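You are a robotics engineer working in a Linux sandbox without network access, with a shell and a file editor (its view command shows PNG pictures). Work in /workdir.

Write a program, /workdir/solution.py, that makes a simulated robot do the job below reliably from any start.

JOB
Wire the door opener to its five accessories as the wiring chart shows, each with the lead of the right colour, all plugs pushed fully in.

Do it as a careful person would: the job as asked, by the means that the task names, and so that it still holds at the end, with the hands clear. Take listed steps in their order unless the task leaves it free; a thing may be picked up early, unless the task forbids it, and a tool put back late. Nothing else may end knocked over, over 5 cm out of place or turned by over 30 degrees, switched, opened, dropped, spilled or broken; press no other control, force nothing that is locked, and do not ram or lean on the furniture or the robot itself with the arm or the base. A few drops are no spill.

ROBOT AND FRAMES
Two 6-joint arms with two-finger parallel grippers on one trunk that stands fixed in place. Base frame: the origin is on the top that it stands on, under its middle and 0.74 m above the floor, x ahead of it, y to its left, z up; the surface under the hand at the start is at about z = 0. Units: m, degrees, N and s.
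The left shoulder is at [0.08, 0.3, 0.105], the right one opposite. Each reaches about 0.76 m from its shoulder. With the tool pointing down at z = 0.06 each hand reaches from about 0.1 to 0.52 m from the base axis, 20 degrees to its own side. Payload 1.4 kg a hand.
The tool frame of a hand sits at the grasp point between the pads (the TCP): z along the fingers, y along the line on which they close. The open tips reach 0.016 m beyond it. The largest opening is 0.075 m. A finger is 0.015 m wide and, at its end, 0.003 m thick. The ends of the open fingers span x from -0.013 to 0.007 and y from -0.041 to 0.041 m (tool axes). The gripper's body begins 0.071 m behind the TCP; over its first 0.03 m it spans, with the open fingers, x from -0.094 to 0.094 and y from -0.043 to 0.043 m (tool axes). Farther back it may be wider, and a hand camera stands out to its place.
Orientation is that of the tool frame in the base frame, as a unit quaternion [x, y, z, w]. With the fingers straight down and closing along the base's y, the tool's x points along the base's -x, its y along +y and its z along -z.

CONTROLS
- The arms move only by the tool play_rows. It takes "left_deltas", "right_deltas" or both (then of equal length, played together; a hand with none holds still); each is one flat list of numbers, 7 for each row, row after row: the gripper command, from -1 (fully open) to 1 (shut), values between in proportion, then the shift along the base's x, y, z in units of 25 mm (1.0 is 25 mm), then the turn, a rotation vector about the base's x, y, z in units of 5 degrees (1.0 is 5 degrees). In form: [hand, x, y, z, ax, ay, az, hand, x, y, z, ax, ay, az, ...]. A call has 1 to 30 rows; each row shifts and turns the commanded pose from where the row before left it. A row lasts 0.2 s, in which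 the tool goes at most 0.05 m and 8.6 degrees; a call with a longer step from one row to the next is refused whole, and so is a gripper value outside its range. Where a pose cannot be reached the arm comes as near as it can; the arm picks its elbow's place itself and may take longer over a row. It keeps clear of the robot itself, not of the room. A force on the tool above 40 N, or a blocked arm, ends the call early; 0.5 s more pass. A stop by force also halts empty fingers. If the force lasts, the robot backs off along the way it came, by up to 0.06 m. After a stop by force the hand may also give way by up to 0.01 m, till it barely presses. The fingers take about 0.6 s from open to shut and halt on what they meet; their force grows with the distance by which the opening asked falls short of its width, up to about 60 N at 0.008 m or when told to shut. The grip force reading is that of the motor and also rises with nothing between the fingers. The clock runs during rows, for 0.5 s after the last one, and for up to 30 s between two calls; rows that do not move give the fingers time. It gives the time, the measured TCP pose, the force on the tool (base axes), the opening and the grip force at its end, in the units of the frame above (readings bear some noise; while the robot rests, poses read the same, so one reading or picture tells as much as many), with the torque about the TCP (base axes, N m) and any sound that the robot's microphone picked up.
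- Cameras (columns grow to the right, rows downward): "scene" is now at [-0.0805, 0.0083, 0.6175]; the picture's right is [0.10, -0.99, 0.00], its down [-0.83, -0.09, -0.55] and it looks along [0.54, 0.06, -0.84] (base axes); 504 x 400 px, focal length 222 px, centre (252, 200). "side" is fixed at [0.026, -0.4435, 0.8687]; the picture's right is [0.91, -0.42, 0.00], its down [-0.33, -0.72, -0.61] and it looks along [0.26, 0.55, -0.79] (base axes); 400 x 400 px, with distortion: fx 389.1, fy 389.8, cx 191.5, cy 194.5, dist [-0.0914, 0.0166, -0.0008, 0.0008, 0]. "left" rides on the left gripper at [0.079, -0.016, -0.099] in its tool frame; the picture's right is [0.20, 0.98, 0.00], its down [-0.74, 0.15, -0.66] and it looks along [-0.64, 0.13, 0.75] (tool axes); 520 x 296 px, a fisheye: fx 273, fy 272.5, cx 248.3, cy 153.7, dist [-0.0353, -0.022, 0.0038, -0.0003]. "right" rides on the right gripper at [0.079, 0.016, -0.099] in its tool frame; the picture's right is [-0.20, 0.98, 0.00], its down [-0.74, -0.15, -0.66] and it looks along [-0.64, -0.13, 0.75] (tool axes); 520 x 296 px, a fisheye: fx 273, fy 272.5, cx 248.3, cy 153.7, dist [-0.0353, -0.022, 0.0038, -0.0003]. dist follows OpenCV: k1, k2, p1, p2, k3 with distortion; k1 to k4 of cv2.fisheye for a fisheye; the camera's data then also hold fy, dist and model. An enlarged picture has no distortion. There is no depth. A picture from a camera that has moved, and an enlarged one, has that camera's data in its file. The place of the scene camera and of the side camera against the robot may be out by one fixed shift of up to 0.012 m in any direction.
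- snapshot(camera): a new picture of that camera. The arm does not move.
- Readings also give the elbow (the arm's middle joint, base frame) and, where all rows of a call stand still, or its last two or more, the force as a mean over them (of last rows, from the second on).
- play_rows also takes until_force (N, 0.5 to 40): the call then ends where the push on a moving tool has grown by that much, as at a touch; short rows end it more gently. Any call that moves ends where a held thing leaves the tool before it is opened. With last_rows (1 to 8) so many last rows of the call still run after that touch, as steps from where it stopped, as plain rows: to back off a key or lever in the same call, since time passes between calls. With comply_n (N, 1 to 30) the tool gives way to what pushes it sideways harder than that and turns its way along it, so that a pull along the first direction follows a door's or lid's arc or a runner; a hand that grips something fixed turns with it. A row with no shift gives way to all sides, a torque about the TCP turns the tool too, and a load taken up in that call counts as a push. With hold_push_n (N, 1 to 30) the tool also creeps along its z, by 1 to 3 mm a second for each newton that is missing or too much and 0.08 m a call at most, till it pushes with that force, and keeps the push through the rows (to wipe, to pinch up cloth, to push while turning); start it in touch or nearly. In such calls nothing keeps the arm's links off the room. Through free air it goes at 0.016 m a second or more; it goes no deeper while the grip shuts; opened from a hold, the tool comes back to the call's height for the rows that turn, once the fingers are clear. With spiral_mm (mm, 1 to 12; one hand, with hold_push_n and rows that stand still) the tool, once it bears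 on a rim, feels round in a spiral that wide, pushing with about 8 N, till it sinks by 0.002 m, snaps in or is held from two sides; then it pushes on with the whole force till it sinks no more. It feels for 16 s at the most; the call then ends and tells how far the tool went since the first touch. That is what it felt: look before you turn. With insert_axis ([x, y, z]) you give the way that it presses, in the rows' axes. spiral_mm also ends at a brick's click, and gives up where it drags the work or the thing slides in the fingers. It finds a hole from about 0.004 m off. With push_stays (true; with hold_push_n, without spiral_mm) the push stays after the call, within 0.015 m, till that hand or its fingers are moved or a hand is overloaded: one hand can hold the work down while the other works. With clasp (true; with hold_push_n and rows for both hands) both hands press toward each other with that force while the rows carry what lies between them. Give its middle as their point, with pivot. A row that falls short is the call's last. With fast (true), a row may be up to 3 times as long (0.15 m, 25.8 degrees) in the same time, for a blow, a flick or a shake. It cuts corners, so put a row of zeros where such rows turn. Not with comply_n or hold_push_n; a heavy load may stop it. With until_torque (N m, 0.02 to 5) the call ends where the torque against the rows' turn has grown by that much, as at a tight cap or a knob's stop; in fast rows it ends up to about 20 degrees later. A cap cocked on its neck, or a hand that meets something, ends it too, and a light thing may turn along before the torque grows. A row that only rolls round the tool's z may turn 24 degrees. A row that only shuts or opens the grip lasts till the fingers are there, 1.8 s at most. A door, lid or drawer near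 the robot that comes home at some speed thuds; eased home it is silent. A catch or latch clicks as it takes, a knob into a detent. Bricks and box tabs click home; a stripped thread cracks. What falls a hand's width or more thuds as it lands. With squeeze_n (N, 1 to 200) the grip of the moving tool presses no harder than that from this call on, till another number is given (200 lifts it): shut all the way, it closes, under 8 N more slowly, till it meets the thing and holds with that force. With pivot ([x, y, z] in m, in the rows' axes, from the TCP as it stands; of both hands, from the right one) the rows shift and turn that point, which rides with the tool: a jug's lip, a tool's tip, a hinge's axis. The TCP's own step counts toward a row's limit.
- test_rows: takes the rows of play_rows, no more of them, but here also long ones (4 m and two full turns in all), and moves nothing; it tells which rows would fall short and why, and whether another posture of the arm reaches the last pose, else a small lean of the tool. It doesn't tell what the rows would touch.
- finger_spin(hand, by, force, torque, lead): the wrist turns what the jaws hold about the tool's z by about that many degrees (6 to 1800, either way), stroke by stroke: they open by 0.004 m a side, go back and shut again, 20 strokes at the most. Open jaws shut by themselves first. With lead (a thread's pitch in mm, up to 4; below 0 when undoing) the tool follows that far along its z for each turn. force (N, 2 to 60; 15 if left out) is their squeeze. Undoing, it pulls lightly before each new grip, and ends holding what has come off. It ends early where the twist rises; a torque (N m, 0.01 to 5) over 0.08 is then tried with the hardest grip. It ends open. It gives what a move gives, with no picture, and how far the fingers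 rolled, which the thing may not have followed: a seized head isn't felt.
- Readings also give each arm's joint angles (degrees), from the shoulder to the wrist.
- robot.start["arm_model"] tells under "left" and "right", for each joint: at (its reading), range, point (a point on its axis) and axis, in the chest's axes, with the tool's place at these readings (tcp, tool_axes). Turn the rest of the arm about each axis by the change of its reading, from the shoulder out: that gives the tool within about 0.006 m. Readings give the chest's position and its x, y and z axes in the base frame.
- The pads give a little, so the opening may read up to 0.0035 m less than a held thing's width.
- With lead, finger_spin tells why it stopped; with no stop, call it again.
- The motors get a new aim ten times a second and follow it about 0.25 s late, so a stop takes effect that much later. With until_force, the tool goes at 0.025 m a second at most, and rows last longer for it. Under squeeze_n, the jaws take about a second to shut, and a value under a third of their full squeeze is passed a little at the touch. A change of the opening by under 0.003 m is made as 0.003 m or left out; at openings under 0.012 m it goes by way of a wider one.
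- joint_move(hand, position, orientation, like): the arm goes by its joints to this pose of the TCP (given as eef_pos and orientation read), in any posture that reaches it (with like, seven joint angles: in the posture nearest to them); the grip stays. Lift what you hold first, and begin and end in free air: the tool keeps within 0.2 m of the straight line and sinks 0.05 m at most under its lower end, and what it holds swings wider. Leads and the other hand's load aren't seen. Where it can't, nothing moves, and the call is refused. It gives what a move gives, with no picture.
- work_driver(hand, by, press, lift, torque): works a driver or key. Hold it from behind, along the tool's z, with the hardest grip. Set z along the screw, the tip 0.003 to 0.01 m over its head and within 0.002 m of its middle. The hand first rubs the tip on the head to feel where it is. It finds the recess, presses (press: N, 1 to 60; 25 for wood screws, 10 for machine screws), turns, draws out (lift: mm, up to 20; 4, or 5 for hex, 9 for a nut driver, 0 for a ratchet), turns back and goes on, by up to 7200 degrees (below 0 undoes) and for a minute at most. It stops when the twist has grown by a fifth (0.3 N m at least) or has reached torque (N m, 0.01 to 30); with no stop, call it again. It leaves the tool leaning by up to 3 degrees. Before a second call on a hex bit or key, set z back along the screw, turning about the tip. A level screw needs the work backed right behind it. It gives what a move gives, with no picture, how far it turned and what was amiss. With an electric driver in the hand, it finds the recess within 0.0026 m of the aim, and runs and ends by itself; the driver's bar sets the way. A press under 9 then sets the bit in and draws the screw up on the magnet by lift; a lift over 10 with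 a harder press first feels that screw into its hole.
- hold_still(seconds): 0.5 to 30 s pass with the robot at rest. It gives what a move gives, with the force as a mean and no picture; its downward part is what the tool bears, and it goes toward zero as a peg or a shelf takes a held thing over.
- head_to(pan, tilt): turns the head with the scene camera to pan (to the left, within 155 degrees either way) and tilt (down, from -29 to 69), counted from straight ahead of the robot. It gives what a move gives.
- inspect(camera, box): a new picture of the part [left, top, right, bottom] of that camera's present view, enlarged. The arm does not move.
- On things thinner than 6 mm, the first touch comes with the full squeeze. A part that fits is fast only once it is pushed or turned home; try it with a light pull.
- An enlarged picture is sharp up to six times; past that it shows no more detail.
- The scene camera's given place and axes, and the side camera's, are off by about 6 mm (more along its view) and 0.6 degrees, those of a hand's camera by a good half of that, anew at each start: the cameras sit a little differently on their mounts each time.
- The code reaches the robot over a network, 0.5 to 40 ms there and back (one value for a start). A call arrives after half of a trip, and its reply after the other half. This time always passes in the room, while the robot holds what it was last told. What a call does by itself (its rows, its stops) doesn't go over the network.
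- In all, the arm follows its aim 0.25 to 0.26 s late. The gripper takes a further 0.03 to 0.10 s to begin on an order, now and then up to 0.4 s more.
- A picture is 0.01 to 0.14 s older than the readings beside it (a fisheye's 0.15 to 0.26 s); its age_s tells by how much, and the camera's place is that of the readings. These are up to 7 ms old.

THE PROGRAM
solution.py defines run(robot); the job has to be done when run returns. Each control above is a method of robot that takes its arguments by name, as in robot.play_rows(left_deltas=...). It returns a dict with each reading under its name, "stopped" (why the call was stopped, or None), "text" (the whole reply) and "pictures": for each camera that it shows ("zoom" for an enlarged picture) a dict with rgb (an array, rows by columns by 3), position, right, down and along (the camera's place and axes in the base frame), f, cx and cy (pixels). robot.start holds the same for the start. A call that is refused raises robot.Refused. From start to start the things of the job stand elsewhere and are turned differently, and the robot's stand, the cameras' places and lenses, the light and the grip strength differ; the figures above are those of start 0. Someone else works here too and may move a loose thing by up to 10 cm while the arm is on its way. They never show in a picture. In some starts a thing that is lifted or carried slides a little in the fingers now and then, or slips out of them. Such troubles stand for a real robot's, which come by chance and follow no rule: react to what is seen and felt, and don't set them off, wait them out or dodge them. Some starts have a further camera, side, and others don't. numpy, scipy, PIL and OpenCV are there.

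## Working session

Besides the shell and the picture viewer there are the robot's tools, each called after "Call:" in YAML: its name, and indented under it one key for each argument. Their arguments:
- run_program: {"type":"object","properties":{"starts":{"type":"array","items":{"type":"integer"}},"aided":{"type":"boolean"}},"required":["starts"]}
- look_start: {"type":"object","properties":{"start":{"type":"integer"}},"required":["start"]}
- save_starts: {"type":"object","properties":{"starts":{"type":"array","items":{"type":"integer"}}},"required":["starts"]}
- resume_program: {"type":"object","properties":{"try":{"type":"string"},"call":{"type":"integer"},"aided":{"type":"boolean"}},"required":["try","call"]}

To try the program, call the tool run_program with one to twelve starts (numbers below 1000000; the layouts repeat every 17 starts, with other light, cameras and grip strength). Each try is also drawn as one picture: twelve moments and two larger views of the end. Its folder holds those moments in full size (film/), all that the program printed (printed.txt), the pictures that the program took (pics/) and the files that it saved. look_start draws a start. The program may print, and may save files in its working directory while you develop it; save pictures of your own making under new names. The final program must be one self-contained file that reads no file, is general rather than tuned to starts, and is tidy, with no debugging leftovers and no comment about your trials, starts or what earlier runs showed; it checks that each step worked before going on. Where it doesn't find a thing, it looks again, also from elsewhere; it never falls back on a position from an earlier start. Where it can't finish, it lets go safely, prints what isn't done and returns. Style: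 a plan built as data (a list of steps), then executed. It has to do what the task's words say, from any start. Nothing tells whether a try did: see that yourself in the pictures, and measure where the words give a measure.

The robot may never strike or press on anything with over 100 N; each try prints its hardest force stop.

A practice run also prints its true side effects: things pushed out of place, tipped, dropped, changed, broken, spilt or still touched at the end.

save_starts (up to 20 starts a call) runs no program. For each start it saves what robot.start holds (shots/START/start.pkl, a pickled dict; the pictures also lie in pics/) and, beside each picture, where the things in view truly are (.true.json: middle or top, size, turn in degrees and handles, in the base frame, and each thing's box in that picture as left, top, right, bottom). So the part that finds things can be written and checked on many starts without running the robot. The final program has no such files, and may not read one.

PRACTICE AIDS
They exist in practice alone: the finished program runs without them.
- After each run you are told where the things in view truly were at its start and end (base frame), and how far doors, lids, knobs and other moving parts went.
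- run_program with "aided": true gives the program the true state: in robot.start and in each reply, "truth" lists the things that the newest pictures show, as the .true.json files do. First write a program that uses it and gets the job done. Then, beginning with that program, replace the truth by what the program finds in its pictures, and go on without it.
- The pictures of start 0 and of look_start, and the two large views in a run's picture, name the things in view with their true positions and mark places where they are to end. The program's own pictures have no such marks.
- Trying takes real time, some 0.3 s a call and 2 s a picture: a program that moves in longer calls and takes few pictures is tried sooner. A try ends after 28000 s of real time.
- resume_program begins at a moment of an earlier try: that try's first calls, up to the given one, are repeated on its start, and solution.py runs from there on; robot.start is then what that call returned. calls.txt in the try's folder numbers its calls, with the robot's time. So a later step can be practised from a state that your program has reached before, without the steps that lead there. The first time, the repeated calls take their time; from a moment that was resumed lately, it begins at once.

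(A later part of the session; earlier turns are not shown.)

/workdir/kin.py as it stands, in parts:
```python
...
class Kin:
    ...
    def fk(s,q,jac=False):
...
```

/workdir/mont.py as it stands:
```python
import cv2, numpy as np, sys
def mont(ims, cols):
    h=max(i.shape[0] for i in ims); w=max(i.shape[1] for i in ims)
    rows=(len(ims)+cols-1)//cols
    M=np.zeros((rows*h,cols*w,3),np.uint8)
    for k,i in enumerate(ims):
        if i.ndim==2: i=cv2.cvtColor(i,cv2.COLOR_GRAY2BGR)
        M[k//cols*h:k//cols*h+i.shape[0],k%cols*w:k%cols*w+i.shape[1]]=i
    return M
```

Call:
run_program:
  starts: [0,17,34]
  aided: true

```text
start 0: the program ran to its end; ended at 83 s after 99 calls; force stops 0; side effects: none; picture: runs/006_start0/film.png
truly, at the start (base frame, m): yellow lead middle [0.161, 0.079, 0.003]; yellow plug middle [0.261, 0.04, 0.008], turned -83.0 degrees; yellow plug middle [0.25, 0.139, 0.008], turned -83.0 degrees; white lead middle [0.222, 0.265, 0.003]; white plug middle [0.319, 0.217, 0.008], turned -89.0 degrees; white plug middle [0.316, 0.317, 0.008], turned -89.0 degrees; red lead middle [0.215, -0.102, 0.003]; red plug middle [0.321, -0.087, 0.008], turned -110.0 degrees; red plug middle [0.287, -0.181, 0.008], turned -110.0 degrees; purple lead middle [0.254, 0.071, 0.003]; purple plug middle [0.336, 0.142, 0.008], turned -77.0 degrees; purple plug middle [0.358, 0.044, 0.008], turned -77.0 degrees; orange lead middle [0.275, -0.207, 0.003]; orange plug middle [0.373, -0.163, 0.008], turned -94.0 degrees; orange plug middle [0.366, -0.263, 0.008], turned -94.0 degrees; wiring chart middle [0.66, 0.119, 0.168], turned -85.0 degrees
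truly, at the end (base frame, m): yellow lead middle [0.161, 0.079, 0.003]; yellow plug middle [0.261, 0.04, 0.008], turned -83.0 degrees; yellow plug middle [0.25, 0.139, 0.008], turned -83.0 degrees; white lead middle [0.222, 0.265, 0.003]; white plug middle [0.319, 0.217, 0.008], turned -89.0 degrees; white plug middle [0.316, 0.317, 0.008], turned -89.0 degrees; red lead middle [0.215, -0.102, 0.003]; red plug middle [0.321, -0.087, 0.008], turned -110.0 degrees; red plug middle [0.287, -0.181, 0.008], turned -110.0 degrees; purple lead middle [0.254, 0.071, 0.003]; purple plug middle [0.336, 0.142, 0.008], turned -77.0 degrees; purple plug middle [0.358, 0.044, 0.008], turned -77.0 degrees; orange lead middle [0.275, -0.207, 0.003]; orange plug middle [0.373, -0.163, 0.008], turned -94.0 degrees; orange plug middle [0.366, -0.263, 0.008], turned -94.0 degrees; wiring chart middle [0.66, 0.119, 0.168], turned -85.0 degrees
left go [0.35 0.3  0.13] [-3.3 -0.5 -0.4]
right go [ 0.35 -0.3   0.13] [-3.2 -1.8  0.4]
left go [0.33  0.145 0.06 ] [-7.   4.6 -8.7] [ 9.7 -5.   8. ]
left go [0.31 0.14 0.06] [-0.9  0.8 -0.4] [-0.4 -0.1  0.2]
left go [0.32 0.14 0.05] [-1.1 -1.3 -0.3] [0.5 1.1 0.3]
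left go [0.37 0.15 0.05] [1.4 0.5 0.1] [ 0.7 -0.3  0.5]
left go [0.36 0.16 0.06] [-0.8 -0.2 -1. ] [-1.3 -0.1 -1.3]
left go [0.3258 0.     0.0975] [-0.  -3.9  1.6]
left go [0.3118 0.045  0.0712] [2.1 2.3 0.2]
left go [0.3285 0.09   0.0514] [-2.7  2.1 -1.1]
left go [0.3131 0.135  0.0894] [ 3.1 -1.3  3.8]
left go [0.2994 0.18   0.0702] [-3.1  0.1 -1.3]
left go [0.3425 0.225  0.064 ] [-2.1  1.  -0.2]
left go [0.3573 0.27   0.0862] [ 6.2  0.2 -1.2]
left go [0.3012 0.315  0.0985] [-1.6  1.6  1.2]
left go [0.3336 0.36   0.0888] [-3.6 -1.  -0.5]
left go [0.2928 0.34   0.0764] [ 3.2 -0.9 -3.3]
left go [0.3349 0.3    0.0926] [-1.6 -0.8  0.8]
left go [0.3488 0.26   0.0755] [-1.6 -0.1  1.1]
left go [0.3004 0.22   0.091 ] [ 3.8 -1.7  2.3]
left go [0.3034 0.18   0.0901] [-0.1  1.7 -3.8]
left go [0.3499 0.14   0.0931] [-3.2 -1.6 -0.4]
left go [0.3092 0.1    0.0504] [ 0.8 -0.7  1. ]
left go [0.3485 0.06   0.0641] [1.1 0.  0.9]
left go [0.3464 0.02   0.0982] [ 0.  -1.3  1.2]
left go [0.33 0.3  0.13] [-5.5  2.8 -3.5]
right go [ 0.3526 -0.      0.0711] [ 0.9  9.3 -1.1]
right go [ 0.3371 -0.045   0.096 ] [-1.6 -6.5 -2.3]
right go [ 0.3362 -0.09    0.0623] [0.5 0.1 0.4]
right go [ 0.3482 -0.135   0.0531] [ 0.2 -0.8  0.7]
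right go [ 0.3163 -0.18    0.0658] [3.1 1.9 1.2]
right go [ 0.3177 -0.225   0.0503] [-3.  -0.7 -2. ]
right go [ 0.2974 -0.27    0.0817] [2.4 0.8 3.2]
right go [ 0.3358 -0.315   0.0716] [-5.5 -1.3 -6.5]
right go [ 0.3467 -0.36    0.0671] [4.  1.2 0.8]
right go [ 0.3597 -0.34    0.0622] [-0.3  0.6  0.9]
right go [ 0.308  -0.3     0.0882] [ 1.9 -0.9  3.5]
right go [ 0.3163 -0.26    0.071 ] [-4.8  1.  -2. ]
right go [ 0.3311 -0.22    0.092 ] [ 3.2  1.2 -1.6]
right go [ 0.3214 -0.18    0.0684] [-0.4 -0.5 -0.5]
right go [ 0.3099 -0.14    0.0657] [-1.7  0.3  2.3]
right go [ 0.358  -0.1     0.0887] [ 2.1 -3.5 -1.9]
right go [ 0.3318 -0.06    0.0959] [-1.9  4.5  0.5]
right go [ 0.2954 -0.02    0.0744] [ 0.6 -1.3  0.3]
right go [ 0.33 -0.3   0.13] [-1.2 -0.7 -7.1]

start 17: the program ran to its end; ended at 84 s after 99 calls; force stops 0; side effects: none; picture: runs/006_start17/film.png
truly, at the start (base frame, m): yellow lead middle [0.161, 0.079, 0.003]; yellow plug middle [0.261, 0.04, 0.008], turned -83.0 degrees; yellow plug middle [0.25, 0.139, 0.008], turned -83.0 degrees; white lead middle [0.222, 0.265, 0.003]; white plug middle [0.319, 0.217, 0.008], turned -89.0 degrees; white plug middle [0.316, 0.317, 0.008], turned -89.0 degrees; red lead middle [0.215, -0.102, 0.003]; red plug middle [0.321, -0.087, 0.008], turned -110.0 degrees; red plug middle [0.287, -0.181, 0.008], turned -110.0 degrees; purple lead middle [0.254, 0.071, 0.003]; purple plug middle [0.336, 0.142, 0.008], turned -77.0 degrees; purple plug middle [0.358, 0.044, 0.008], turned -77.0 degrees; orange lead middle [0.275, -0.207, 0.003]; orange plug middle [0.373, -0.163, 0.008], turned -94.0 degrees; orange plug middle [0.366, -0.263, 0.008], turned -94.0 degrees; wiring chart middle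 [0.66, 0.119, 0.168], turned -85.0 degrees
truly, at the end (base frame, m): yellow lead middle [0.161, 0.079, 0.003]; yellow plug middle [0.261, 0.04, 0.008], turned -83.0 degrees; yellow plug middle [0.25, 0.139, 0.008], turned -83.0 degrees; white lead middle [0.222, 0.265, 0.003]; white plug middle [0.319, 0.217, 0.008], turned -89.0 degrees; white plug middle [0.316, 0.317, 0.008], turned -89.0 degrees; red lead middle [0.215, -0.102, 0.003]; red plug middle [0.321, -0.087, 0.008], turned -110.0 degrees; red plug middle [0.287, -0.181, 0.008], turned -110.0 degrees; purple lead middle [0.254, 0.071, 0.003]; purple plug middle [0.336, 0.142, 0.008], turned -77.0 degrees; purple plug middle [0.358, 0.044, 0.008], turned -77.0 degrees; orange lead middle [0.275, -0.207, 0.003]; orange plug middle [0.373, -0.163, 0.008], turned -94.0 degrees; orange plug middle [0.366, -0.263, 0.008], turned -94.0 degrees; wiring chart middle [0.66, 0.119, 0.168], turned -85.0 degrees
left go [0.35 0.3  0.13] [-1.9  0.3 -1.5]
right go [ 0.35 -0.3   0.13] [-3.4 -0.3 -0.2]
left go [0.33  0.145 0.06 ] [-8.1  2.  -7.1] [ 9.2 -3.9  8.3]
left go [0.31 0.14 0.06] [-0.6  2.1 -1.2] [-0.7  0.2 -0.8]
left go [0.32 0.14 0.05] [ 0.5 -0.3  1. ] [ 0.5  0.3 -0.2]
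left go [0.37 0.15 0.05] [ 0.4 -0.4  0.5] [-0.4 -0.3 -1. ]
left go [0.36 0.16 0.06] [0.9 0.8 0.7] [ 0.1 -1.4  0.6]
left go [0.3258 0.     0.0975] [0.3 0.6 2.6]
left go [0.3118 0.045  0.0712] [ 0.7  1.5 -0.5]
left go [0.3285 0.09   0.0514] [-1.9  1.4 -4.2]
left go [0.3131 0.135  0.0894] [ 2.8 -2.4  3.4]
left go [0.2994 0.18   0.0702] [-2.7  0.8  1. ]
left go [0.3425 0.225  0.064 ] [ 2.3  1.  -0.1]
left go [0.3573 0.27   0.0862] [ 1.3 -2.  -1.5]
left go [0.3012 0.315  0.0985] [-0.6  2.5  3.4]
left go [0.3336 0.36   0.0888] [-2.8 -1.4 -1.4]
left go [0.2928 0.34   0.0764] [ 3.  -1.1 -2.9]
left go [0.3349 0.3    0.0926] [-0.9 -3.  -0. ]
left go [0.3488 0.26   0.0755] [-1.8  0.   1.6]
left go [0.3004 0.22   0.091 ] [5.9 0.4 2.6]
left go [0.3034 0.18   0.0901] [-1.7  2.9 -4.3]
left go [0.3499 0.14   0.0931] [-0.5 -2.3  1.8]
left go [0.3092 0.1    0.0504] [-3.3  1.5 -1.4]
left go [0.3485 0.06   0.0641] [3.3 0.3 3. ]
left go [0.3464 0.02   0.0982] [ 0.3 -1.9 -0.9]
left go [0.33 0.3  0.13] [-2.7  0.9 -4.3]
right go [ 0.3526 -0.      0.0711] [ 2.9  5.2 -1.2]
right go [ 0.3371 -0.045   0.096 ] [-3.5 -1.9 -2.1]
right go [ 0.3362 -0.09    0.0623] [ 1.9 -2.1  0.9]
right go [ 0.3482 -0.135   0.0531] [ 0.   0.7 -0. ]
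right go [ 0.3163 -0.18    0.0658] [ 2.4 -0.1  0.4]
right go [ 0.3177 -0.225   0.0503] [-3.3 -0.8 -1.2]
right go [ 0.2974 -0.27    0.0817] [2.1 0.6 3.7]
right go [ 0.3358 -0.315   0.0716] [-3.5  0.5 -6.6]
right go [ 0.3467 -0.36    0.0671] [ 4.5 -1.   1.6]
right go [ 0.3597 -0.34    0.0622] [ 0.2 -0.8 -0.2]
right go [ 0.308  -0.3     0.0882] [ 1.4 -2.2  5. ]
right go [ 0.3163 -0.26    0.071 ] [-6.   0.9 -1. ]
right go [ 0.3311 -0.22    0.092 ] [ 3.1  4.2 -3.8]
right go [ 0.3214 -0.18    0.0684] [-1.9 -1.1 -1.6]
right go [ 0.3099 -0.14    0.0657] [-1.7  0.3  2.3]
right go [ 0.358  -0.1     0.0887] [ 1.8 -3.4 -0.8]
right go [ 0.3318 -0.06    0.0959] [-0.5  4.8 -0.6]
right go [ 0.2954 -0.02    0.0744] [ 0.7  0.2 -0.7]
right go [ 0.33 -0.3   0.13] [-5.7 -2.2 -8.2]

start 34: the program ran to its end; ended at 85 s after 99 calls; force stops 0; side effects: none; picture: runs/006_start34/film.png
truly, at the start (base frame, m): yellow lead middle [0.161, 0.079, 0.003]; yellow plug middle [0.261, 0.04, 0.008], turned -83.0 degrees; yellow plug middle [0.25, 0.139, 0.008], turned -83.0 degrees; white lead middle [0.222, 0.265, 0.003]; white plug middle [0.319, 0.217, 0.008], turned -89.0 degrees; white plug middle [0.316, 0.317, 0.008], turned -89.0 degrees; red lead middle [0.215, -0.102, 0.003]; red plug middle [0.321, -0.087, 0.008], turned -110.0 degrees; red plug middle [0.287, -0.181, 0.008], turned -110.0 degrees; purple lead middle [0.254, 0.071, 0.003]; purple plug middle [0.336, 0.142, 0.008], turned -77.0 degrees; purple plug middle [0.358, 0.044, 0.008], turned -77.0 degrees; orange lead middle [0.275, -0.207, 0.003]; orange plug middle [0.373, -0.163, 0.008], turned -94.0 degrees; orange plug middle [0.366, -0.263, 0.008], turned -94.0 degrees; wiring chart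 middle [0.66, 0.119, 0.168], turned -85.0 degrees
truly, at the end (base frame, m): yellow lead middle [0.161, 0.079, 0.003]; yellow plug middle [0.261, 0.04, 0.008], turned -83.0 degrees; yellow plug middle [0.25, 0.139, 0.008], turned -83.0 degrees; white lead middle [0.222, 0.265, 0.003]; white plug middle [0.319, 0.217, 0.008], turned -89.0 degrees; white plug middle [0.316, 0.317, 0.008], turned -89.0 degrees; red lead middle [0.215, -0.102, 0.003]; red plug middle [0.321, -0.087, 0.008], turned -110.0 degrees; red plug middle [0.287, -0.181, 0.008], turned -110.0 degrees; purple lead middle [0.254, 0.071, 0.003]; purple plug middle [0.336, 0.142, 0.008], turned -77.0 degrees; purple plug middle [0.358, 0.044, 0.008], turned -77.0 degrees; orange lead middle [0.275, -0.207, 0.003]; orange plug middle [0.373, -0.163, 0.008], turned -94.0 degrees; orange plug middle [0.366, -0.263, 0.008], turned -94.0 degrees; wiring chart middle [0.66, 0.119, 0.168], turned -85.0 degrees
left go [0.35 0.3  0.13] [-3.   0.6  0.2]
right go [ 0.35 -0.3   0.13] [-3.4 -1.  -0.4]
left go [0.33  0.145 0.06 ] [-8.5  4.2 -9.7] [ 9.6 -4.9  8.3]
left go [0.31 0.14 0.06] [-0.8 -0.4 -0.9] [-0.6 -0.1  0. ]
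left go [0.32 0.14 0.05] [-0.8 -1.   0.7] [ 0.1 -0.2  0.3]
left go [0.37 0.15 0.05] [ 0.9  0.8 -0.3] [ 1.9 -1.4  1.4]
left go [0.36 0.16 0.06] [-1.1  1.2 -1.4] [-1.5 -0.8  0.6]
left go [0.3258 0.     0.0975] [ 0.3 -2.3  2.3]
left go [0.3118 0.045  0.0712] [ 0.9  2.7 -0.6]
left go [0.3285 0.09   0.0514] [-1.2  1.5 -2.1]
left go [0.3131 0.135  0.0894] [ 3.4 -3.   3.4]
left go [0.2994 0.18   0.0702] [-3.3  2.  -0.6]
left go [0.3425 0.225  0.064 ] [-0.6 -0.2 -0. ]
left go [0.3573 0.27   0.0862] [ 4.5  0.7 -1.8]
left go [0.3012 0.315  0.0985] [-1.3 -0.2  1.9]
left go [0.3336 0.36   0.0888] [-3.4 -0.5 -0.7]
left go [0.2928 0.34   0.0764] [ 3.5 -0.1 -2.6]
left go [0.3349 0.3    0.0926] [-1.9 -0.3 -0.6]
left go [0.3488 0.26   0.0755] [-1.8  0.   2.1]
left go [0.3004 0.22   0.091 ] [ 4.4 -2.6  1.7]
left go [0.3034 0.18   0.0901] [-0.5  1.3 -2.8]
left go [0.3499 0.14   0.0931] [-1.5 -1.2  1.2]
left go [0.3092 0.1    0.0504] [-1.4  2.2 -1.2]
left go [0.3485 0.06   0.0641] [ 1.6 -1.1  2.4]
left go [0.3464 0.02   0.0982] [ 0.3 -1.4  0.7]
left go [0.33 0.3  0.13] [-5.   1.6 -3.7]
right go [ 0.3526 -0.      0.0711] [3.4 9.4 1.5]
right go [ 0.3371 -0.045   0.096 ] [-4.3 -7.3 -3.3]
right go [ 0.3362 -0.09    0.0623] [ 2.3 -0.4 -0.4]
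right go [ 0.3482 -0.135   0.0531] [-4.9 -3.  -0.1]
right go [ 0.3163 -0.18    0.0658] [1.6 2.7 1.1]
right go [ 0.3177 -0.225   0.0503] [-3.  -1.1  0.2]
right go [ 0.2974 -0.27    0.0817] [4.4 0.  1.9]
right go [ 0.3358 -0.315   0.0716] [-4.4 -0.1 -6.1]
right go [ 0.3467 -0.36    0.0671] [ 2.2 -0.6  1.7]
right go [ 0.3597 -0.34    0.0622] [-1.7  2.5 -0.8]
right go [ 0.308  -0.3     0.0882] [ 3.1 -1.2  4.5]
right go [ 0.3163 -0.26    0.071 ] [-4.3 -0.2 -1.1]
right go [ 0.3311 -0.22    0.092 ] [ 3.4  1.8 -3.9]
right go [ 0.3214 -0.18    0.0684] [-0.5  0.2  1. ]
right go [ 0.3099 -0.14    0.0657] [-1.2 -0.1  2.6]
right go [ 0.358  -0.1     0.0887] [ 1.7 -2.6 -2. ]
right go [ 0.3318 -0.06    0.0959] [-1.4  4.8  1.4]
right go [ 0.2954 -0.02    0.0744] [-0.5 -1.9 -0.4]
right go [ 0.33 -0.3   0.13] [-3.1 -2.4 -6.7]
```

```bash
cd /workdir; python3 - <<'E'
import pickle
from mont import *
st,log=pickle.load(open('runs/006_start0/log.pkl','rb'))
P=[e[4] for e in log if e[0]=='pic']
cv2.imwrite('v/a.png',mont([P[i]['rgb'][:,:,::-1] for i in (4,6,8,10,12,15)],3))
for i in (4,6,8,10,12): print({k:v for k,v in P[i].items() if k!='rgb'})
E
```

```text
{'position': array([0.296 , 0.2358, 0.1404]), 'right': array([ 0.9015,  0.4316, -0.033 ]), 'down': array([ 0.2578, -0.4742,  0.8418]), 'along': array([ 0.3476, -0.7673, -0.5388]), 'f': 1323.2, 'cx': 261.5, 'cy': 764.1, 'age_s': 0.241}
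{'position': array([0.2245, 0.1991, 0.1352]), 'right': array([ 0.5435,  0.8376, -0.0549]), 'down': array([ 0.4954, -0.2674,  0.8265]), 'along': array([ 0.6776, -0.4763, -0.5603]), 'f': 1439.9, 'cx': 88.7, 'cy': 565.7, 'age_s': 0.226}
{'position': array([0.2037, 0.1234, 0.1001]), 'right': array([-0.1861,  0.9778, -0.0964]), 'down': array([0.3372, 0.1557, 0.9285]), 'along': array([ 0.9229,  0.1403, -0.3587]), 'f': 1435.9, 'cx': 238.4, 'cy': 623.7, 'age_s': 0.215}
{'position': array([0.2538, 0.1333, 0.1005]), 'right': array([-0.1754,  0.9798, -0.096 ]), 'down': array([0.3411, 0.152 , 0.9276]), 'along': array([ 0.9236,  0.13  , -0.3608]), 'f': 1567.2, 'cx': 339.1, 'cy': 258.2, 'age_s': 0.223}
{'position': array([0.2464, 0.1947, 0.1098]), 'right': array([ 0.2596,  0.9609, -0.0954]), 'down': array([ 0.3807, -0.011 ,  0.9247]), 'along': array([ 0.8876, -0.2764, -0.3686]), 'f': 1574.5, 'cx': 213.6, 'cy': 264.2, 'age_s': 0.221}
```

View /workdir/v/a.png

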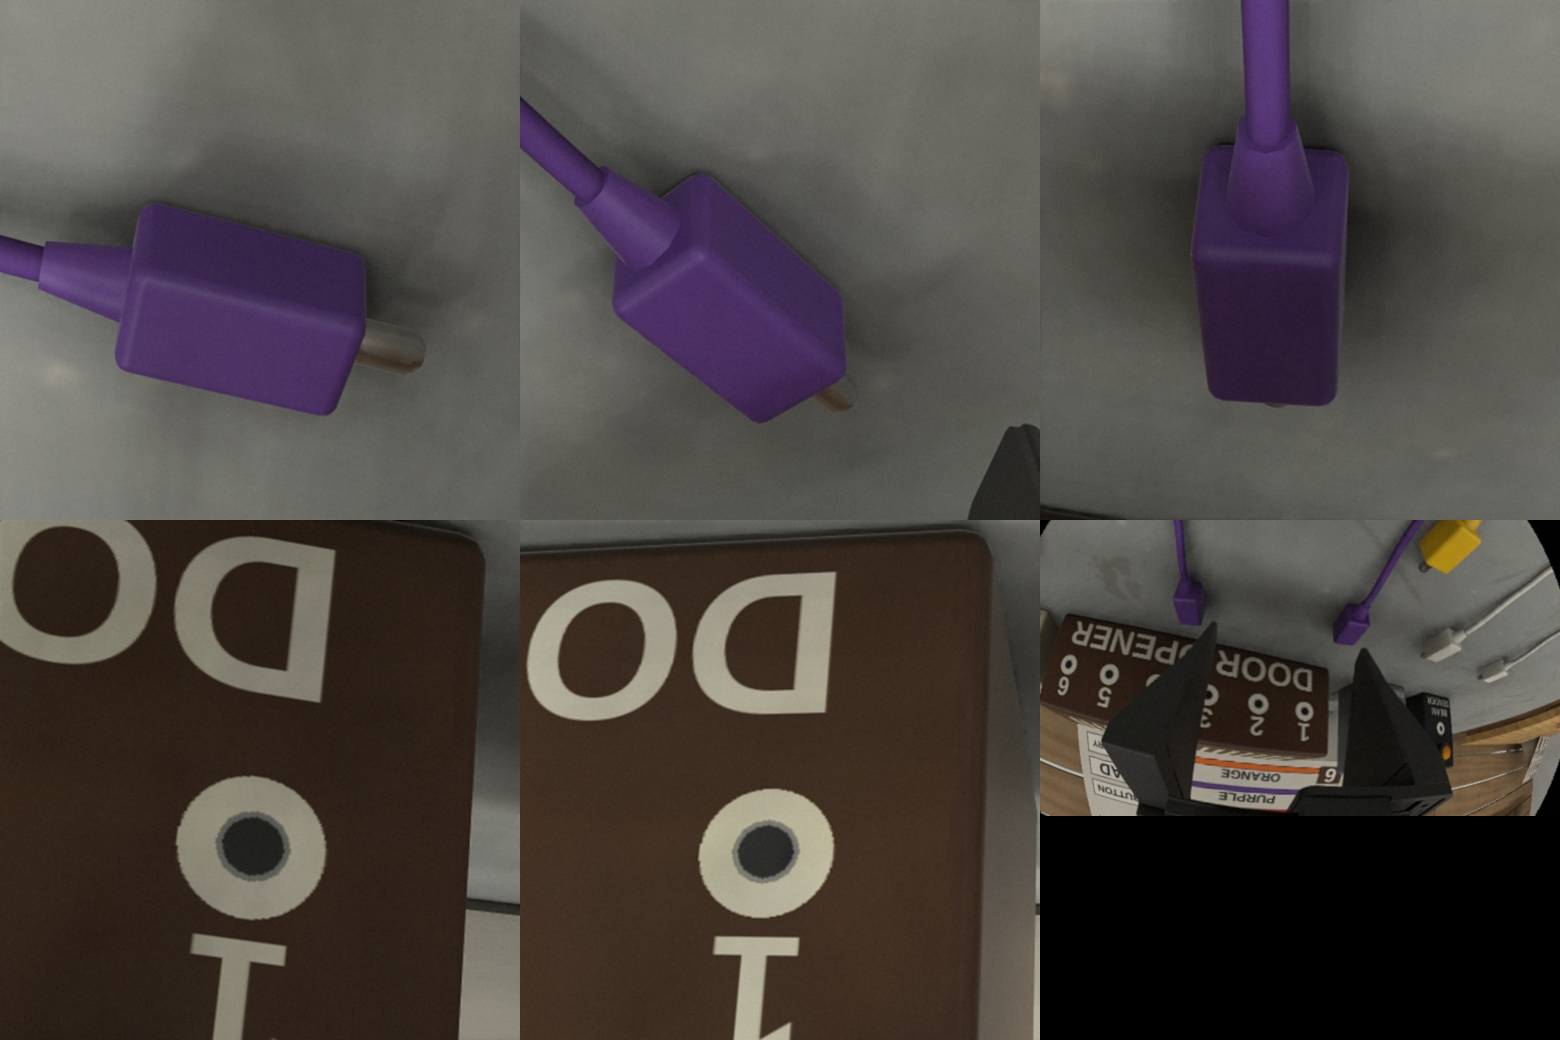

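```bash
cd /workdir; cat > vis0.py <<'E'
import numpy as np, cv2
from scipy.spatial.transform import Rotation as Rot
from scipy.ndimage import map_coordinates
class View:
    def __init__(s,p):
        s.rgb=p['rgb']; s.img=s.rgb.astype(np.float32); s.grey=s.img.mean(2)
        s.t=np.array(p['position'],float)
        s.R=Rot.from_matrix(np.array([p['right'],p['down'],p['along']]).T).as_matrix()
        s.f=np.array([p['f'],p.get('fy',p['f'])]); s.c=np.array([p['cx'],p['cy']])-0.5
        s.k=np.array(p['dist']) if p.get('model')=='fisheye' else None
    def pix(s,v):
        v=np.asarray(v,float)
        if s.k is None: return v[...,:2]/v[...,2:]*s.f+s.c
        r=np.linalg.norm(v[...,:2],axis=-1,keepdims=True)+1e-12; a=np.arctan2(r,v[...,2:]); a2=a*a
        return v[...,:2]/r*a*(1+a2*(s.k[0]+a2*(s.k[1]+a2*(s.k[2]+a2*s.k[3]))))*s.f+s.c
    def ray(s,uv):
        m=(np.asarray(uv,float)-s.c)/s.f
        if s.k is None:
            v=np.concatenate([m,np.ones_like(m[...,:1])],-1); return v/np.linalg.norm(v,axis=-1,keepdims=True)
        r=np.linalg.norm(m,axis=-1,keepdims=True)+1e-12; a=r.copy()
        for _ in range(12):
            a2=a*a; a=r/(1+a2*(s.k[0]+a2*(s.k[1]+a2*(s.k[2]+a2*s.k[3]))))
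        return np.concatenate([m/r*np.sin(a),np.cos(a)],-1)
    def proj(s,P): return s.pix((np.asarray(P)-s.t)@s.R)
    def hit(s,uv,p0,n):
        d=s.ray(uv)@s.R.T; return s.t+d*(((np.asarray(p0)-s.t)@n)/(d@n))[...,None]
def samp(img,uv):
    uv=np.asarray(uv,np.float32); sh=uv.shape[:-1]
    if img.ndim==2: return map_coordinates(img,[uv[...,1].ravel(),uv[...,0].ravel()],order=1,mode='nearest').reshape(sh)
    return np.stack([samp(img[...,i],uv) for i in range(img.shape[2])],-1)
def rings(V):
    g=cv2.GaussianBlur(V.grey,(0,0),0.6); out=[]
    a=np.linspace(0,2*np.pi,24,endpoint=False); U=np.stack([np.cos(a),np.sin(a)],1)
    for th in range(50,200,15):
        cs,h=cv2.findContours((g>th).astype(np.uint8),cv2.RETR_CCOMP,cv2.CHAIN_APPROX_NONE)
        if h is None: continue
        for c,hh in zip(cs,h[0]):
            if hh[3]<0 or not 10<len(c)<400: continue
            m=cv2.moments(c)
            if m['m00']<8: continue
            ce=np.array([m['m10'],m['m01']])/m['m00']; C=np.array([[m['mu20'],m['mu11']],[m['mu11'],m['mu02']]])/m['m00']
            w,v=np.linalg.eigh(C); ax=2*np.sqrt(w)
            if ax[0]<0.35*ax[1] or m['m00']<0.9*np.pi*ax[0]*ax[1]: continue
            A=v*(ax-0.5)@v.T
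            dark=samp(g,ce+0.3*U@A).mean(); ring=samp(g,ce+1.6*U@A); r2=samp(g,ce+1.85*U@A)
            con=np.median(ring)-dark
            if con<40 or ring.min()<dark+0.7*con or r2.min()<dark+0.5*con: continue
            mid=abs(th-dark-0.5*con)/con
            if mid>0.25: continue
            out.append((mid,ce,A,dark,con))
    out.sort(key=lambda x:x[0]); res=[]
    for mid,ce,A,dark,con in out:
        if any(np.linalg.norm(ce-r[0])<4 for r in res): continue
        R=int(np.abs(A).sum(1).max()*1.6)+2
        yy,xx=np.mgrid[-R:R+1,-R:R+1]; P=np.stack([xx,yy],-1).astype(float)
        win=np.clip((1.55-np.linalg.norm(P@np.linalg.inv(A),axis=-1))/0.2,0,1)
        for _ in range(4):
            w=np.clip((dark+0.85*con-samp(g,ce+P))/(0.7*con),0,1)*win
            ce=ce+(P*w[...,None]).sum((0,1))/w.sum()
        res.append((ce,A,np.median(samp(V.img,ce+np.r_[3.0*U@A,3.3*U@A]),0)))
    return res
E
cat > an3.py <<'E'
from vis0 import *; from mont import mont; import pickle,sys
st,log=pickle.load(open(sys.argv[1]+'/log.pkl','rb'))
P=[e[4] for e in log if e[0]=='pic']
ims=[]
for i in (0,1,2,14,18,22,32,36,40):
    V=View(P[i]); im=V.rgb[:,:,::-1].copy()
    for ce,A,col in rings(V): cv2.circle(im,tuple(np.round(ce).astype(int)),12,(0,0,255),1)
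    ims.append(im)
cv2.imwrite('v/a.png',mont(ims,3))
E
python3 an3.py runs/006_start17
```

```text
(no output)
```

View /workdir/v/a.png

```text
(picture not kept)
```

```bash
cd /workdir; ls; cat >> vis0.py <<'E'
def ring_template(px, scale=1.0):
    n=int(0.0098*scale/px)+1
    r=np.hypot(*np.mgrid[-n:n+1,-n:n+1])*px/scale
    return r
def rect_rings(V,p0,yaw,span=(-0.5,0.5),zs=(0.0,0.09),px=0.0007,scales=(0.88,1.0,1.13),thr=0.72):
    t=np.array([-np.sin(yaw),np.cos(yaw),0]); 
    u=np.arange(span[0],span[1],px); z=np.arange(zs[0],zs[1],px)
    P=np.array([p0[0],p0[1],0])+u[None,:,None]*t+z[:,None,None]*np.array([0,0,1.])
    uv=V.proj(P).astype(np.float32); front=((P-V.t)@V.R)[...,2]>0.01; uv[~front]=-9
    I=cv2.remap(V.img,uv[...,0],uv[...,1],cv2.INTER_LINEAR); g=I.mean(2)
    best=np.zeros_like(g)
    for s in scales:
        r=ring_template(px,s); n=len(r)//2
        T=np.clip((r-0.0028)/0.0016,0,1).astype(np.float32); M=(r<0.0070).astype(np.float32)
        w=M/M.sum(); T=(T-(T*w).sum()); T/=np.sqrt((T*T*w).sum())
        f=lambda a,k: cv2.filter2D(a,-1,k.astype(np.float32))
        m=f(g,w); sd=np.sqrt(np.maximum(f(g*g,w)-m*m,0))
        best=np.maximum(best,f(g,T*w)/(sd+3))
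    pk=(best>thr)&(best==cv2.dilate(best,np.ones((15,15))))
    return [(best[i,j],P[i,j],uv[i,j]) for i,j in zip(*np.nonzero(pk))],I
E
cat > an3.py <<'E'
from vis0 import *; from mont import mont; import pickle,sys
st,log=pickle.load(open(sys.argv[1]+'/log.pkl','rb'))
P=[e[4] for e in log if e[0]=='pic']
ims=[]
for i in (0,1,2,14,18,22,32,36,40):
    V=View(P[i]); R,I=rect_rings(V,[0.418,0.0],0.02,thr=0.65); im=np.ascontiguousarray(I[::-1,::-1,::-1]).astype(np.uint8)
    for sc,p,uv in R: cv2.putText(im,'%.2f'%sc,(int((0.5-p[1])/0.0007)+10,int((0.09-p[2])/0.0007)),0,0.45,(0,0,255),2)
    ims.append(im)
cv2.imwrite('v/a.png',mont(ims,1))
E
python3 an3.py runs/006_start17
```

```text
an1.py
an2.py
an3.py
kin.py
lg.py
lib0.py
mont.py
pics
runs
shots
show.py
solution.py
start0
v
vis0.py
```

View /workdir/v/a.png

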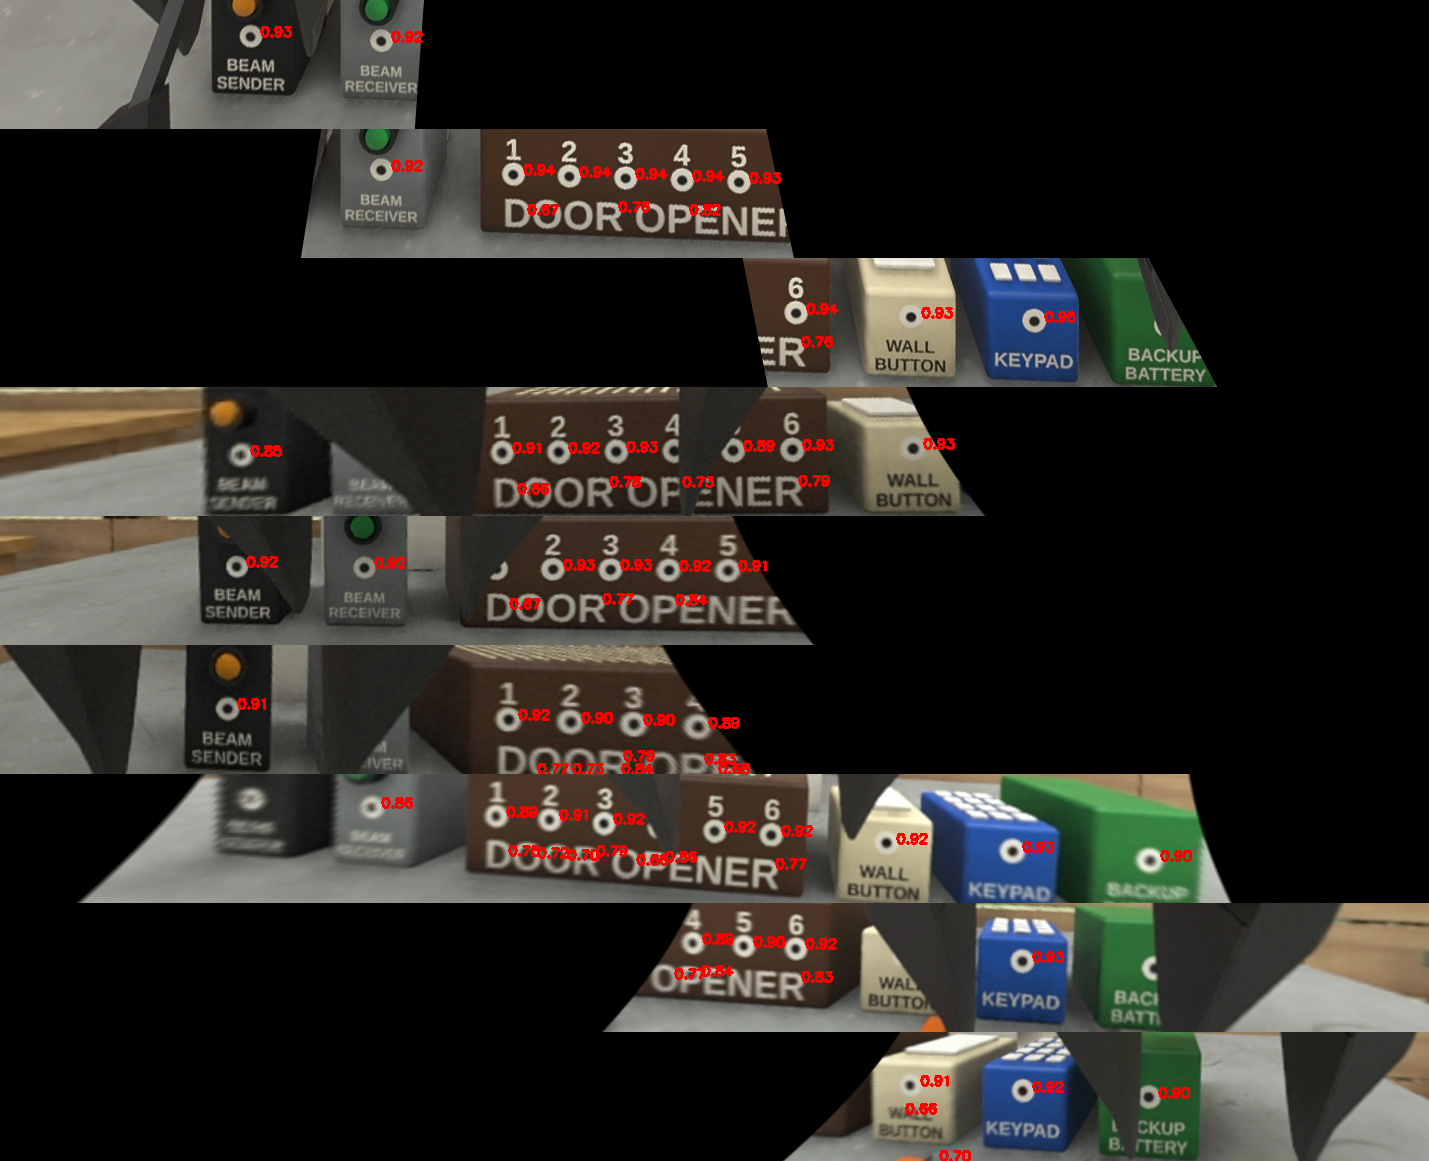

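```bash
cd /workdir; cat > an4.py <<'E'
from vis0 import *; from kin import *; import pickle,sys
from scipy.optimize import least_squares
np.set_printoptions(precision=2,suppress=True,linewidth=200)
U0=np.array([0.338,0.243,0.149,0.109,0.069,0.029,-0.011,-0.051,-0.132,-0.218,-0.31])
def load(run):
    st,log=pickle.load(open(run+'/log.pkl','rb'))
    obs={'left':[],'right':[]}; last={}; prev={}
    for e in log:
        if e[0]=='move':
            s=e[1]; prev[s]=last.get(s); last[s]=e
        elif e[3]=='cal':
            s=e[1]; V=View(e[4]); R,_=rect_rings(V,[0.418,0],0.02,thr=0.87,zs=(-0.01,0.1)); B=rings(V); pts=[]
            for sc,p,uv in R:
                b=[x for x in B if np.linalg.norm(x[0]-uv)<2]
                if b: pts.append((b[0][0],p))
            r=last[s][6]
            obs[s].append(dict(V=V,pts=pts,q=last[s][5],dq=last[s][4]-last[s][5],mv=last[s][5]-prev[s][5],p=np.array(r[s+'_eef_pos']),R=Rot.from_quat(r[s+'_orientation']).as_matrix()))
    return st,obs
def assoc(o,thr=0.006):
    if len(o['pts'])<2: return []
    y=np.array([p[1] for _,p in o['pts']]); best=None
    for a in np.arange(-0.035,0.035,0.001):
        for b in np.arange(0.85,1.15,0.01):
            yy=(y-o['p'][1])*b+o['p'][1]+a; d=np.abs(yy[:,None]-U0); c=np.minimum(d.min(1),thr).sum()+0.05*abs(a)+0.01*abs(b-1)
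            if best is None or c<best[0]: best=(c,d.argmin(1),d.min(1))
    return [(uv,k) for (uv,_),k,d in zip(o['pts'],best[1],best[2]) if d<0.012]
if __name__=='__main__':
  for run in sys.argv[1:]:
    st,obs=load(run)
    for side in obs:
        K=Kin(st,side); O=obs[side]
        for o in O: o['m']=assoc(o)
        O=[o for o in O if o['m']]
        for o in O:
            p,R=K.fk(o['q']); o['mt']=R.T@(o['V'].t-p); o['mR']=R.T@o['V'].R
        for model in ('off','off+lash','off+lash+sag'):
            def res(x,raw=False):
                dq=x[:6]; mt=x[6:9]; mr=Rot.from_rotvec(x[9:12]).as_matrix(); x0,yaw,h,sl=x[12:16]; U=U0+x[16:27]; lash=x[27:33]; sag=x[33:42]
                W=np.stack([x0-np.sin(yaw)*U,np.cos(yaw)*U,h+sl*U],1); out=[]
                for o in O:
                    q=o['q']+dq
                    if 'lash' in model: q=q-lash*np.sign(o['mv'])
                    if 'sag' in model:
                        p,R,J=K.fk(o['q'],True); q=q+np.r_[0,sag[:4]*J[2,1:5],0]
                    p,R=K.fk(q); t=p+R@(o['mt']+mt); Rc=R@o['mR']@mr
                    out.append((o['V'].pix((W[[k for _,k in o['m']]]-t)@Rc)-np.array([uv for uv,_ in o['m']])).ravel())
                if raw: return out
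                return np.r_[np.concatenate(out),dq/0.05,mt/0.003,x[9:12]/0.006,(x0-0.415)/0.01,(yaw-0.02)/0.05,(h-0.042)/0.003,sl/0.001,x[16:27]/0.004,(U[2]-U[7]-0.2)/0.0001,lash/0.01,sag/0.1]
            x=np.zeros(42); x[12]=0.415; x[14]=0.042
            x=least_squares(res,x,loss='soft_l1',x_scale=0.01).x; r=np.concatenate(res(x,True))
            print(run[-7:],side,model,'n',len(r)//2,'med %.2f rms %.2f'%(np.median(np.abs(r)),r.std()),'dq',np.degrees(x[:6]),'mt',x[6:9]*1000,'lash',np.degrees(x[27:33]),'sag',x[33:37],'w',x[12]*1000//1,np.degrees(x[13]).round(1),(x[14]*1000).round(1))
        print('   U',(U0+x[16:27]-U0[2]-x[18])*1000)
E
python3 an4.py runs/006_start0 runs/006_start17 runs/006_start34
```

```text
_start0 left off n 91 med 1.53 rms 4.86 dq [ 2.97  0.01  7.86 -6.51  0.26  0.57] mt [ -1.97   9.5  -24.88] lash [0. 0. 0. 0. 0. 0.] sag [0. 0. 0. 0.] w 371.0 -3.3 43.0
_start0 left off+lash n 91 med 0.60 rms 4.09 dq [ 1.64  0.89  3.63 -2.47  0.54  1.42] mt [ -4.38   6.12 -12.44] lash [ 0.13  0.15 -0.01  0.53  0.37  0.69] sag [0. 0. 0. 0.] w 396.0 -1.3 41.9
_start0 left off+lash+sag n 91 med 0.59 rms 4.11 dq [ 1.69  0.09  2.34 -1.81  0.45  1.28] mt [-6.09  6.85 -9.08] lash [ 0.14  0.17 -0.01  0.55  0.38  0.7 ] sag [-0.03 -0.05 -0.   -0.09] w 397.0 -1.6 40.9
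   U [ 188.51   94.87    0.    -39.8   -79.72 -119.77 -159.85 -199.99 -278.45 -362.5  -458.55]
_start0 right off n 96 med 2.09 rms 5.48 dq [ 0.93  0.03  2.91 -1.65 -0.16 -2.34] mt [ 8.53 -0.7  -5.47] lash [0. 0. 0. 0. 0. 0.] sag [0. 0. 0. 0.] w 391.0 1.1 41.8
_start0 right off+lash n 96 med 1.09 rms 5.24 dq [-0.58  0.81  1.16 -0.67  0.05 -2.51] mt [ 0.98  3.28 -1.99] lash [0.05 0.31 0.14 0.47 0.36 0.54] sag [0. 0. 0. 0.] w 409.0 0.2 40.1
_start0 right off+lash+sag n 96 med 1.05 rms 5.25 dq [-0.53  0.83  0.28 -0.78  0.   -2.62] mt [-0.18  2.39 -1.07] lash [0.07 0.31 0.12 0.47 0.37 0.57] sag [-0.   -0.05  0.01  0.05] w 411.0 0.4 39.5
   U [ 189.27   94.83    0.    -40.2   -80.33 -120.79 -160.27 -199.99 -280.82 -366.01 -456.55]
start17 left off n 96 med 1.39 rms 2.64 dq [ 3.15  1.04  6.07 -5.02  0.22  0.33] mt [-12.58  12.3  -29.78] lash [0. 0. 0. 0. 0. 0.] sag [0. 0. 0. 0.] w 380.0 -3.9 49.8
start17 left off+lash n 96 med 0.78 rms 1.55 dq [ 1.58  0.02  2.19 -0.22  0.13  1.46] mt [-5.08  4.18 -9.16] lash [ 0.11 -0.02 -0.1   0.54  0.37  0.53] sag [0. 0. 0. 0.] w 399.0 -1.0 50.6
start17 left off+lash+sag n 96 med 0.79 rms 1.46 dq [ 1.78 -0.75  1.94  0.15  0.28  1.33] mt [-6.17  4.77 -4.48] lash [ 0.12  0.01 -0.08  0.54  0.35  0.53] sag [-0.04 -0.01 -0.07 -0.37] w 398.0 -1.5 46.0
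   U [ 188.09   94.6    -0.    -39.45  -79.13 -119.24 -159.57 -200.   -279.51 -363.92 -458.59]
start17 right off n 91 med 1.11 rms 2.98 dq [ 0.63  0.08  2.11 -0.9  -0.06 -2.44] mt [ 6.94 -1.66 -7.2 ] lash [0. 0. 0. 0. 0. 0.] sag [0. 0. 0. 0.] w 400.0 0.5 39.4
start17 right off+lash n 91 med 0.57 rms 2.71 dq [ 0.28  0.04  0.27  1.    0.26 -2.4 ] mt [ 2.39 -1.93 -1.12] lash [ 0.15 -0.07 -0.09  0.32  0.3   0.58] sag [0. 0. 0. 0.] w 409.0 0.5 41.1
start17 right off+lash+sag n 91 med 0.54 rms 2.68 dq [ 0.14  0.7   1.01  0.9   0.31 -2.21] mt [ 3.02 -1.63 -2.82] lash [ 0.16 -0.09 -0.08  0.33  0.31  0.57] sag [ 0.02  0.05 -0.03  0.05] w 409.0 0.2 41.6
   U [ 189.72   95.8     0.    -39.89  -79.96 -120.83 -160.26 -200.   -280.11 -365.2  -455.12]
start34 left off n 98 med 1.06 rms 1.91 dq [ 2.35  0.35  4.1  -2.37  0.21  0.92] mt [ -0.25   7.73 -17.84] lash [0. 0. 0. 0. 0. 0.] sag [0. 0. 0. 0.] w 384.0 -2.2 45.8
start34 left off+lash n 98 med 0.46 rms 0.99 dq [1.52 0.49 1.39 0.3  0.27 1.52] mt [-0.06  5.54 -7.1 ] lash [ 0.1   0.07 -0.01  0.42  0.24  0.32] sag [0. 0. 0. 0.] w 399.0 -0.7 44.2
start34 left off+lash+sag n 98 med 0.43 rms 0.95 dq [1.54 0.03 1.87 0.54 0.42 1.53] mt [-0.25  4.9  -6.47] lash [ 0.1   0.08 -0.01  0.42  0.21  0.34] sag [-0.01  0.02 -0.02 -0.22] w 398.0 -0.8 43.6
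   U [ 187.87   93.93   -0.    -39.71  -79.27 -119.18 -159.63 -199.99 -279.92 -365.58 -458.87]
start34 right off n 72 med 1.36 rms 2.34 dq [ 0.97  0.63  2.23 -1.66  0.23 -3.05] mt [ 6.92 -1.   -6.35] lash [0. 0. 0. 0. 0. 0.] sag [0. 0. 0. 0.] w 397.0 1.3 42.0
start34 right off+lash n 72 med 0.70 rms 1.52 dq [ 0.56  0.9   0.36  0.58  0.6  -2.49] mt [ 0.89  1.11 -0.91] lash [0.14 0.22 0.09 0.42 0.32 0.88] sag [0. 0. 0. 0.] w 404.0 0.6 40.8
start34 right off+lash+sag n 72 med 0.78 rms 1.50 dq [ 0.51  1.07  0.22  0.32  0.52 -2.51] mt [ 0.81  0.97 -1.28] lash [0.15 0.22 0.09 0.42 0.33 0.89] sag [ 0.01 -0.01 -0.    0.13] w 405.0 0.6 40.8
   U [ 189.5    94.5    -0.    -40.17  -80.12 -120.35 -160.52 -200.   -280.24 -365.76 -455.81]
```

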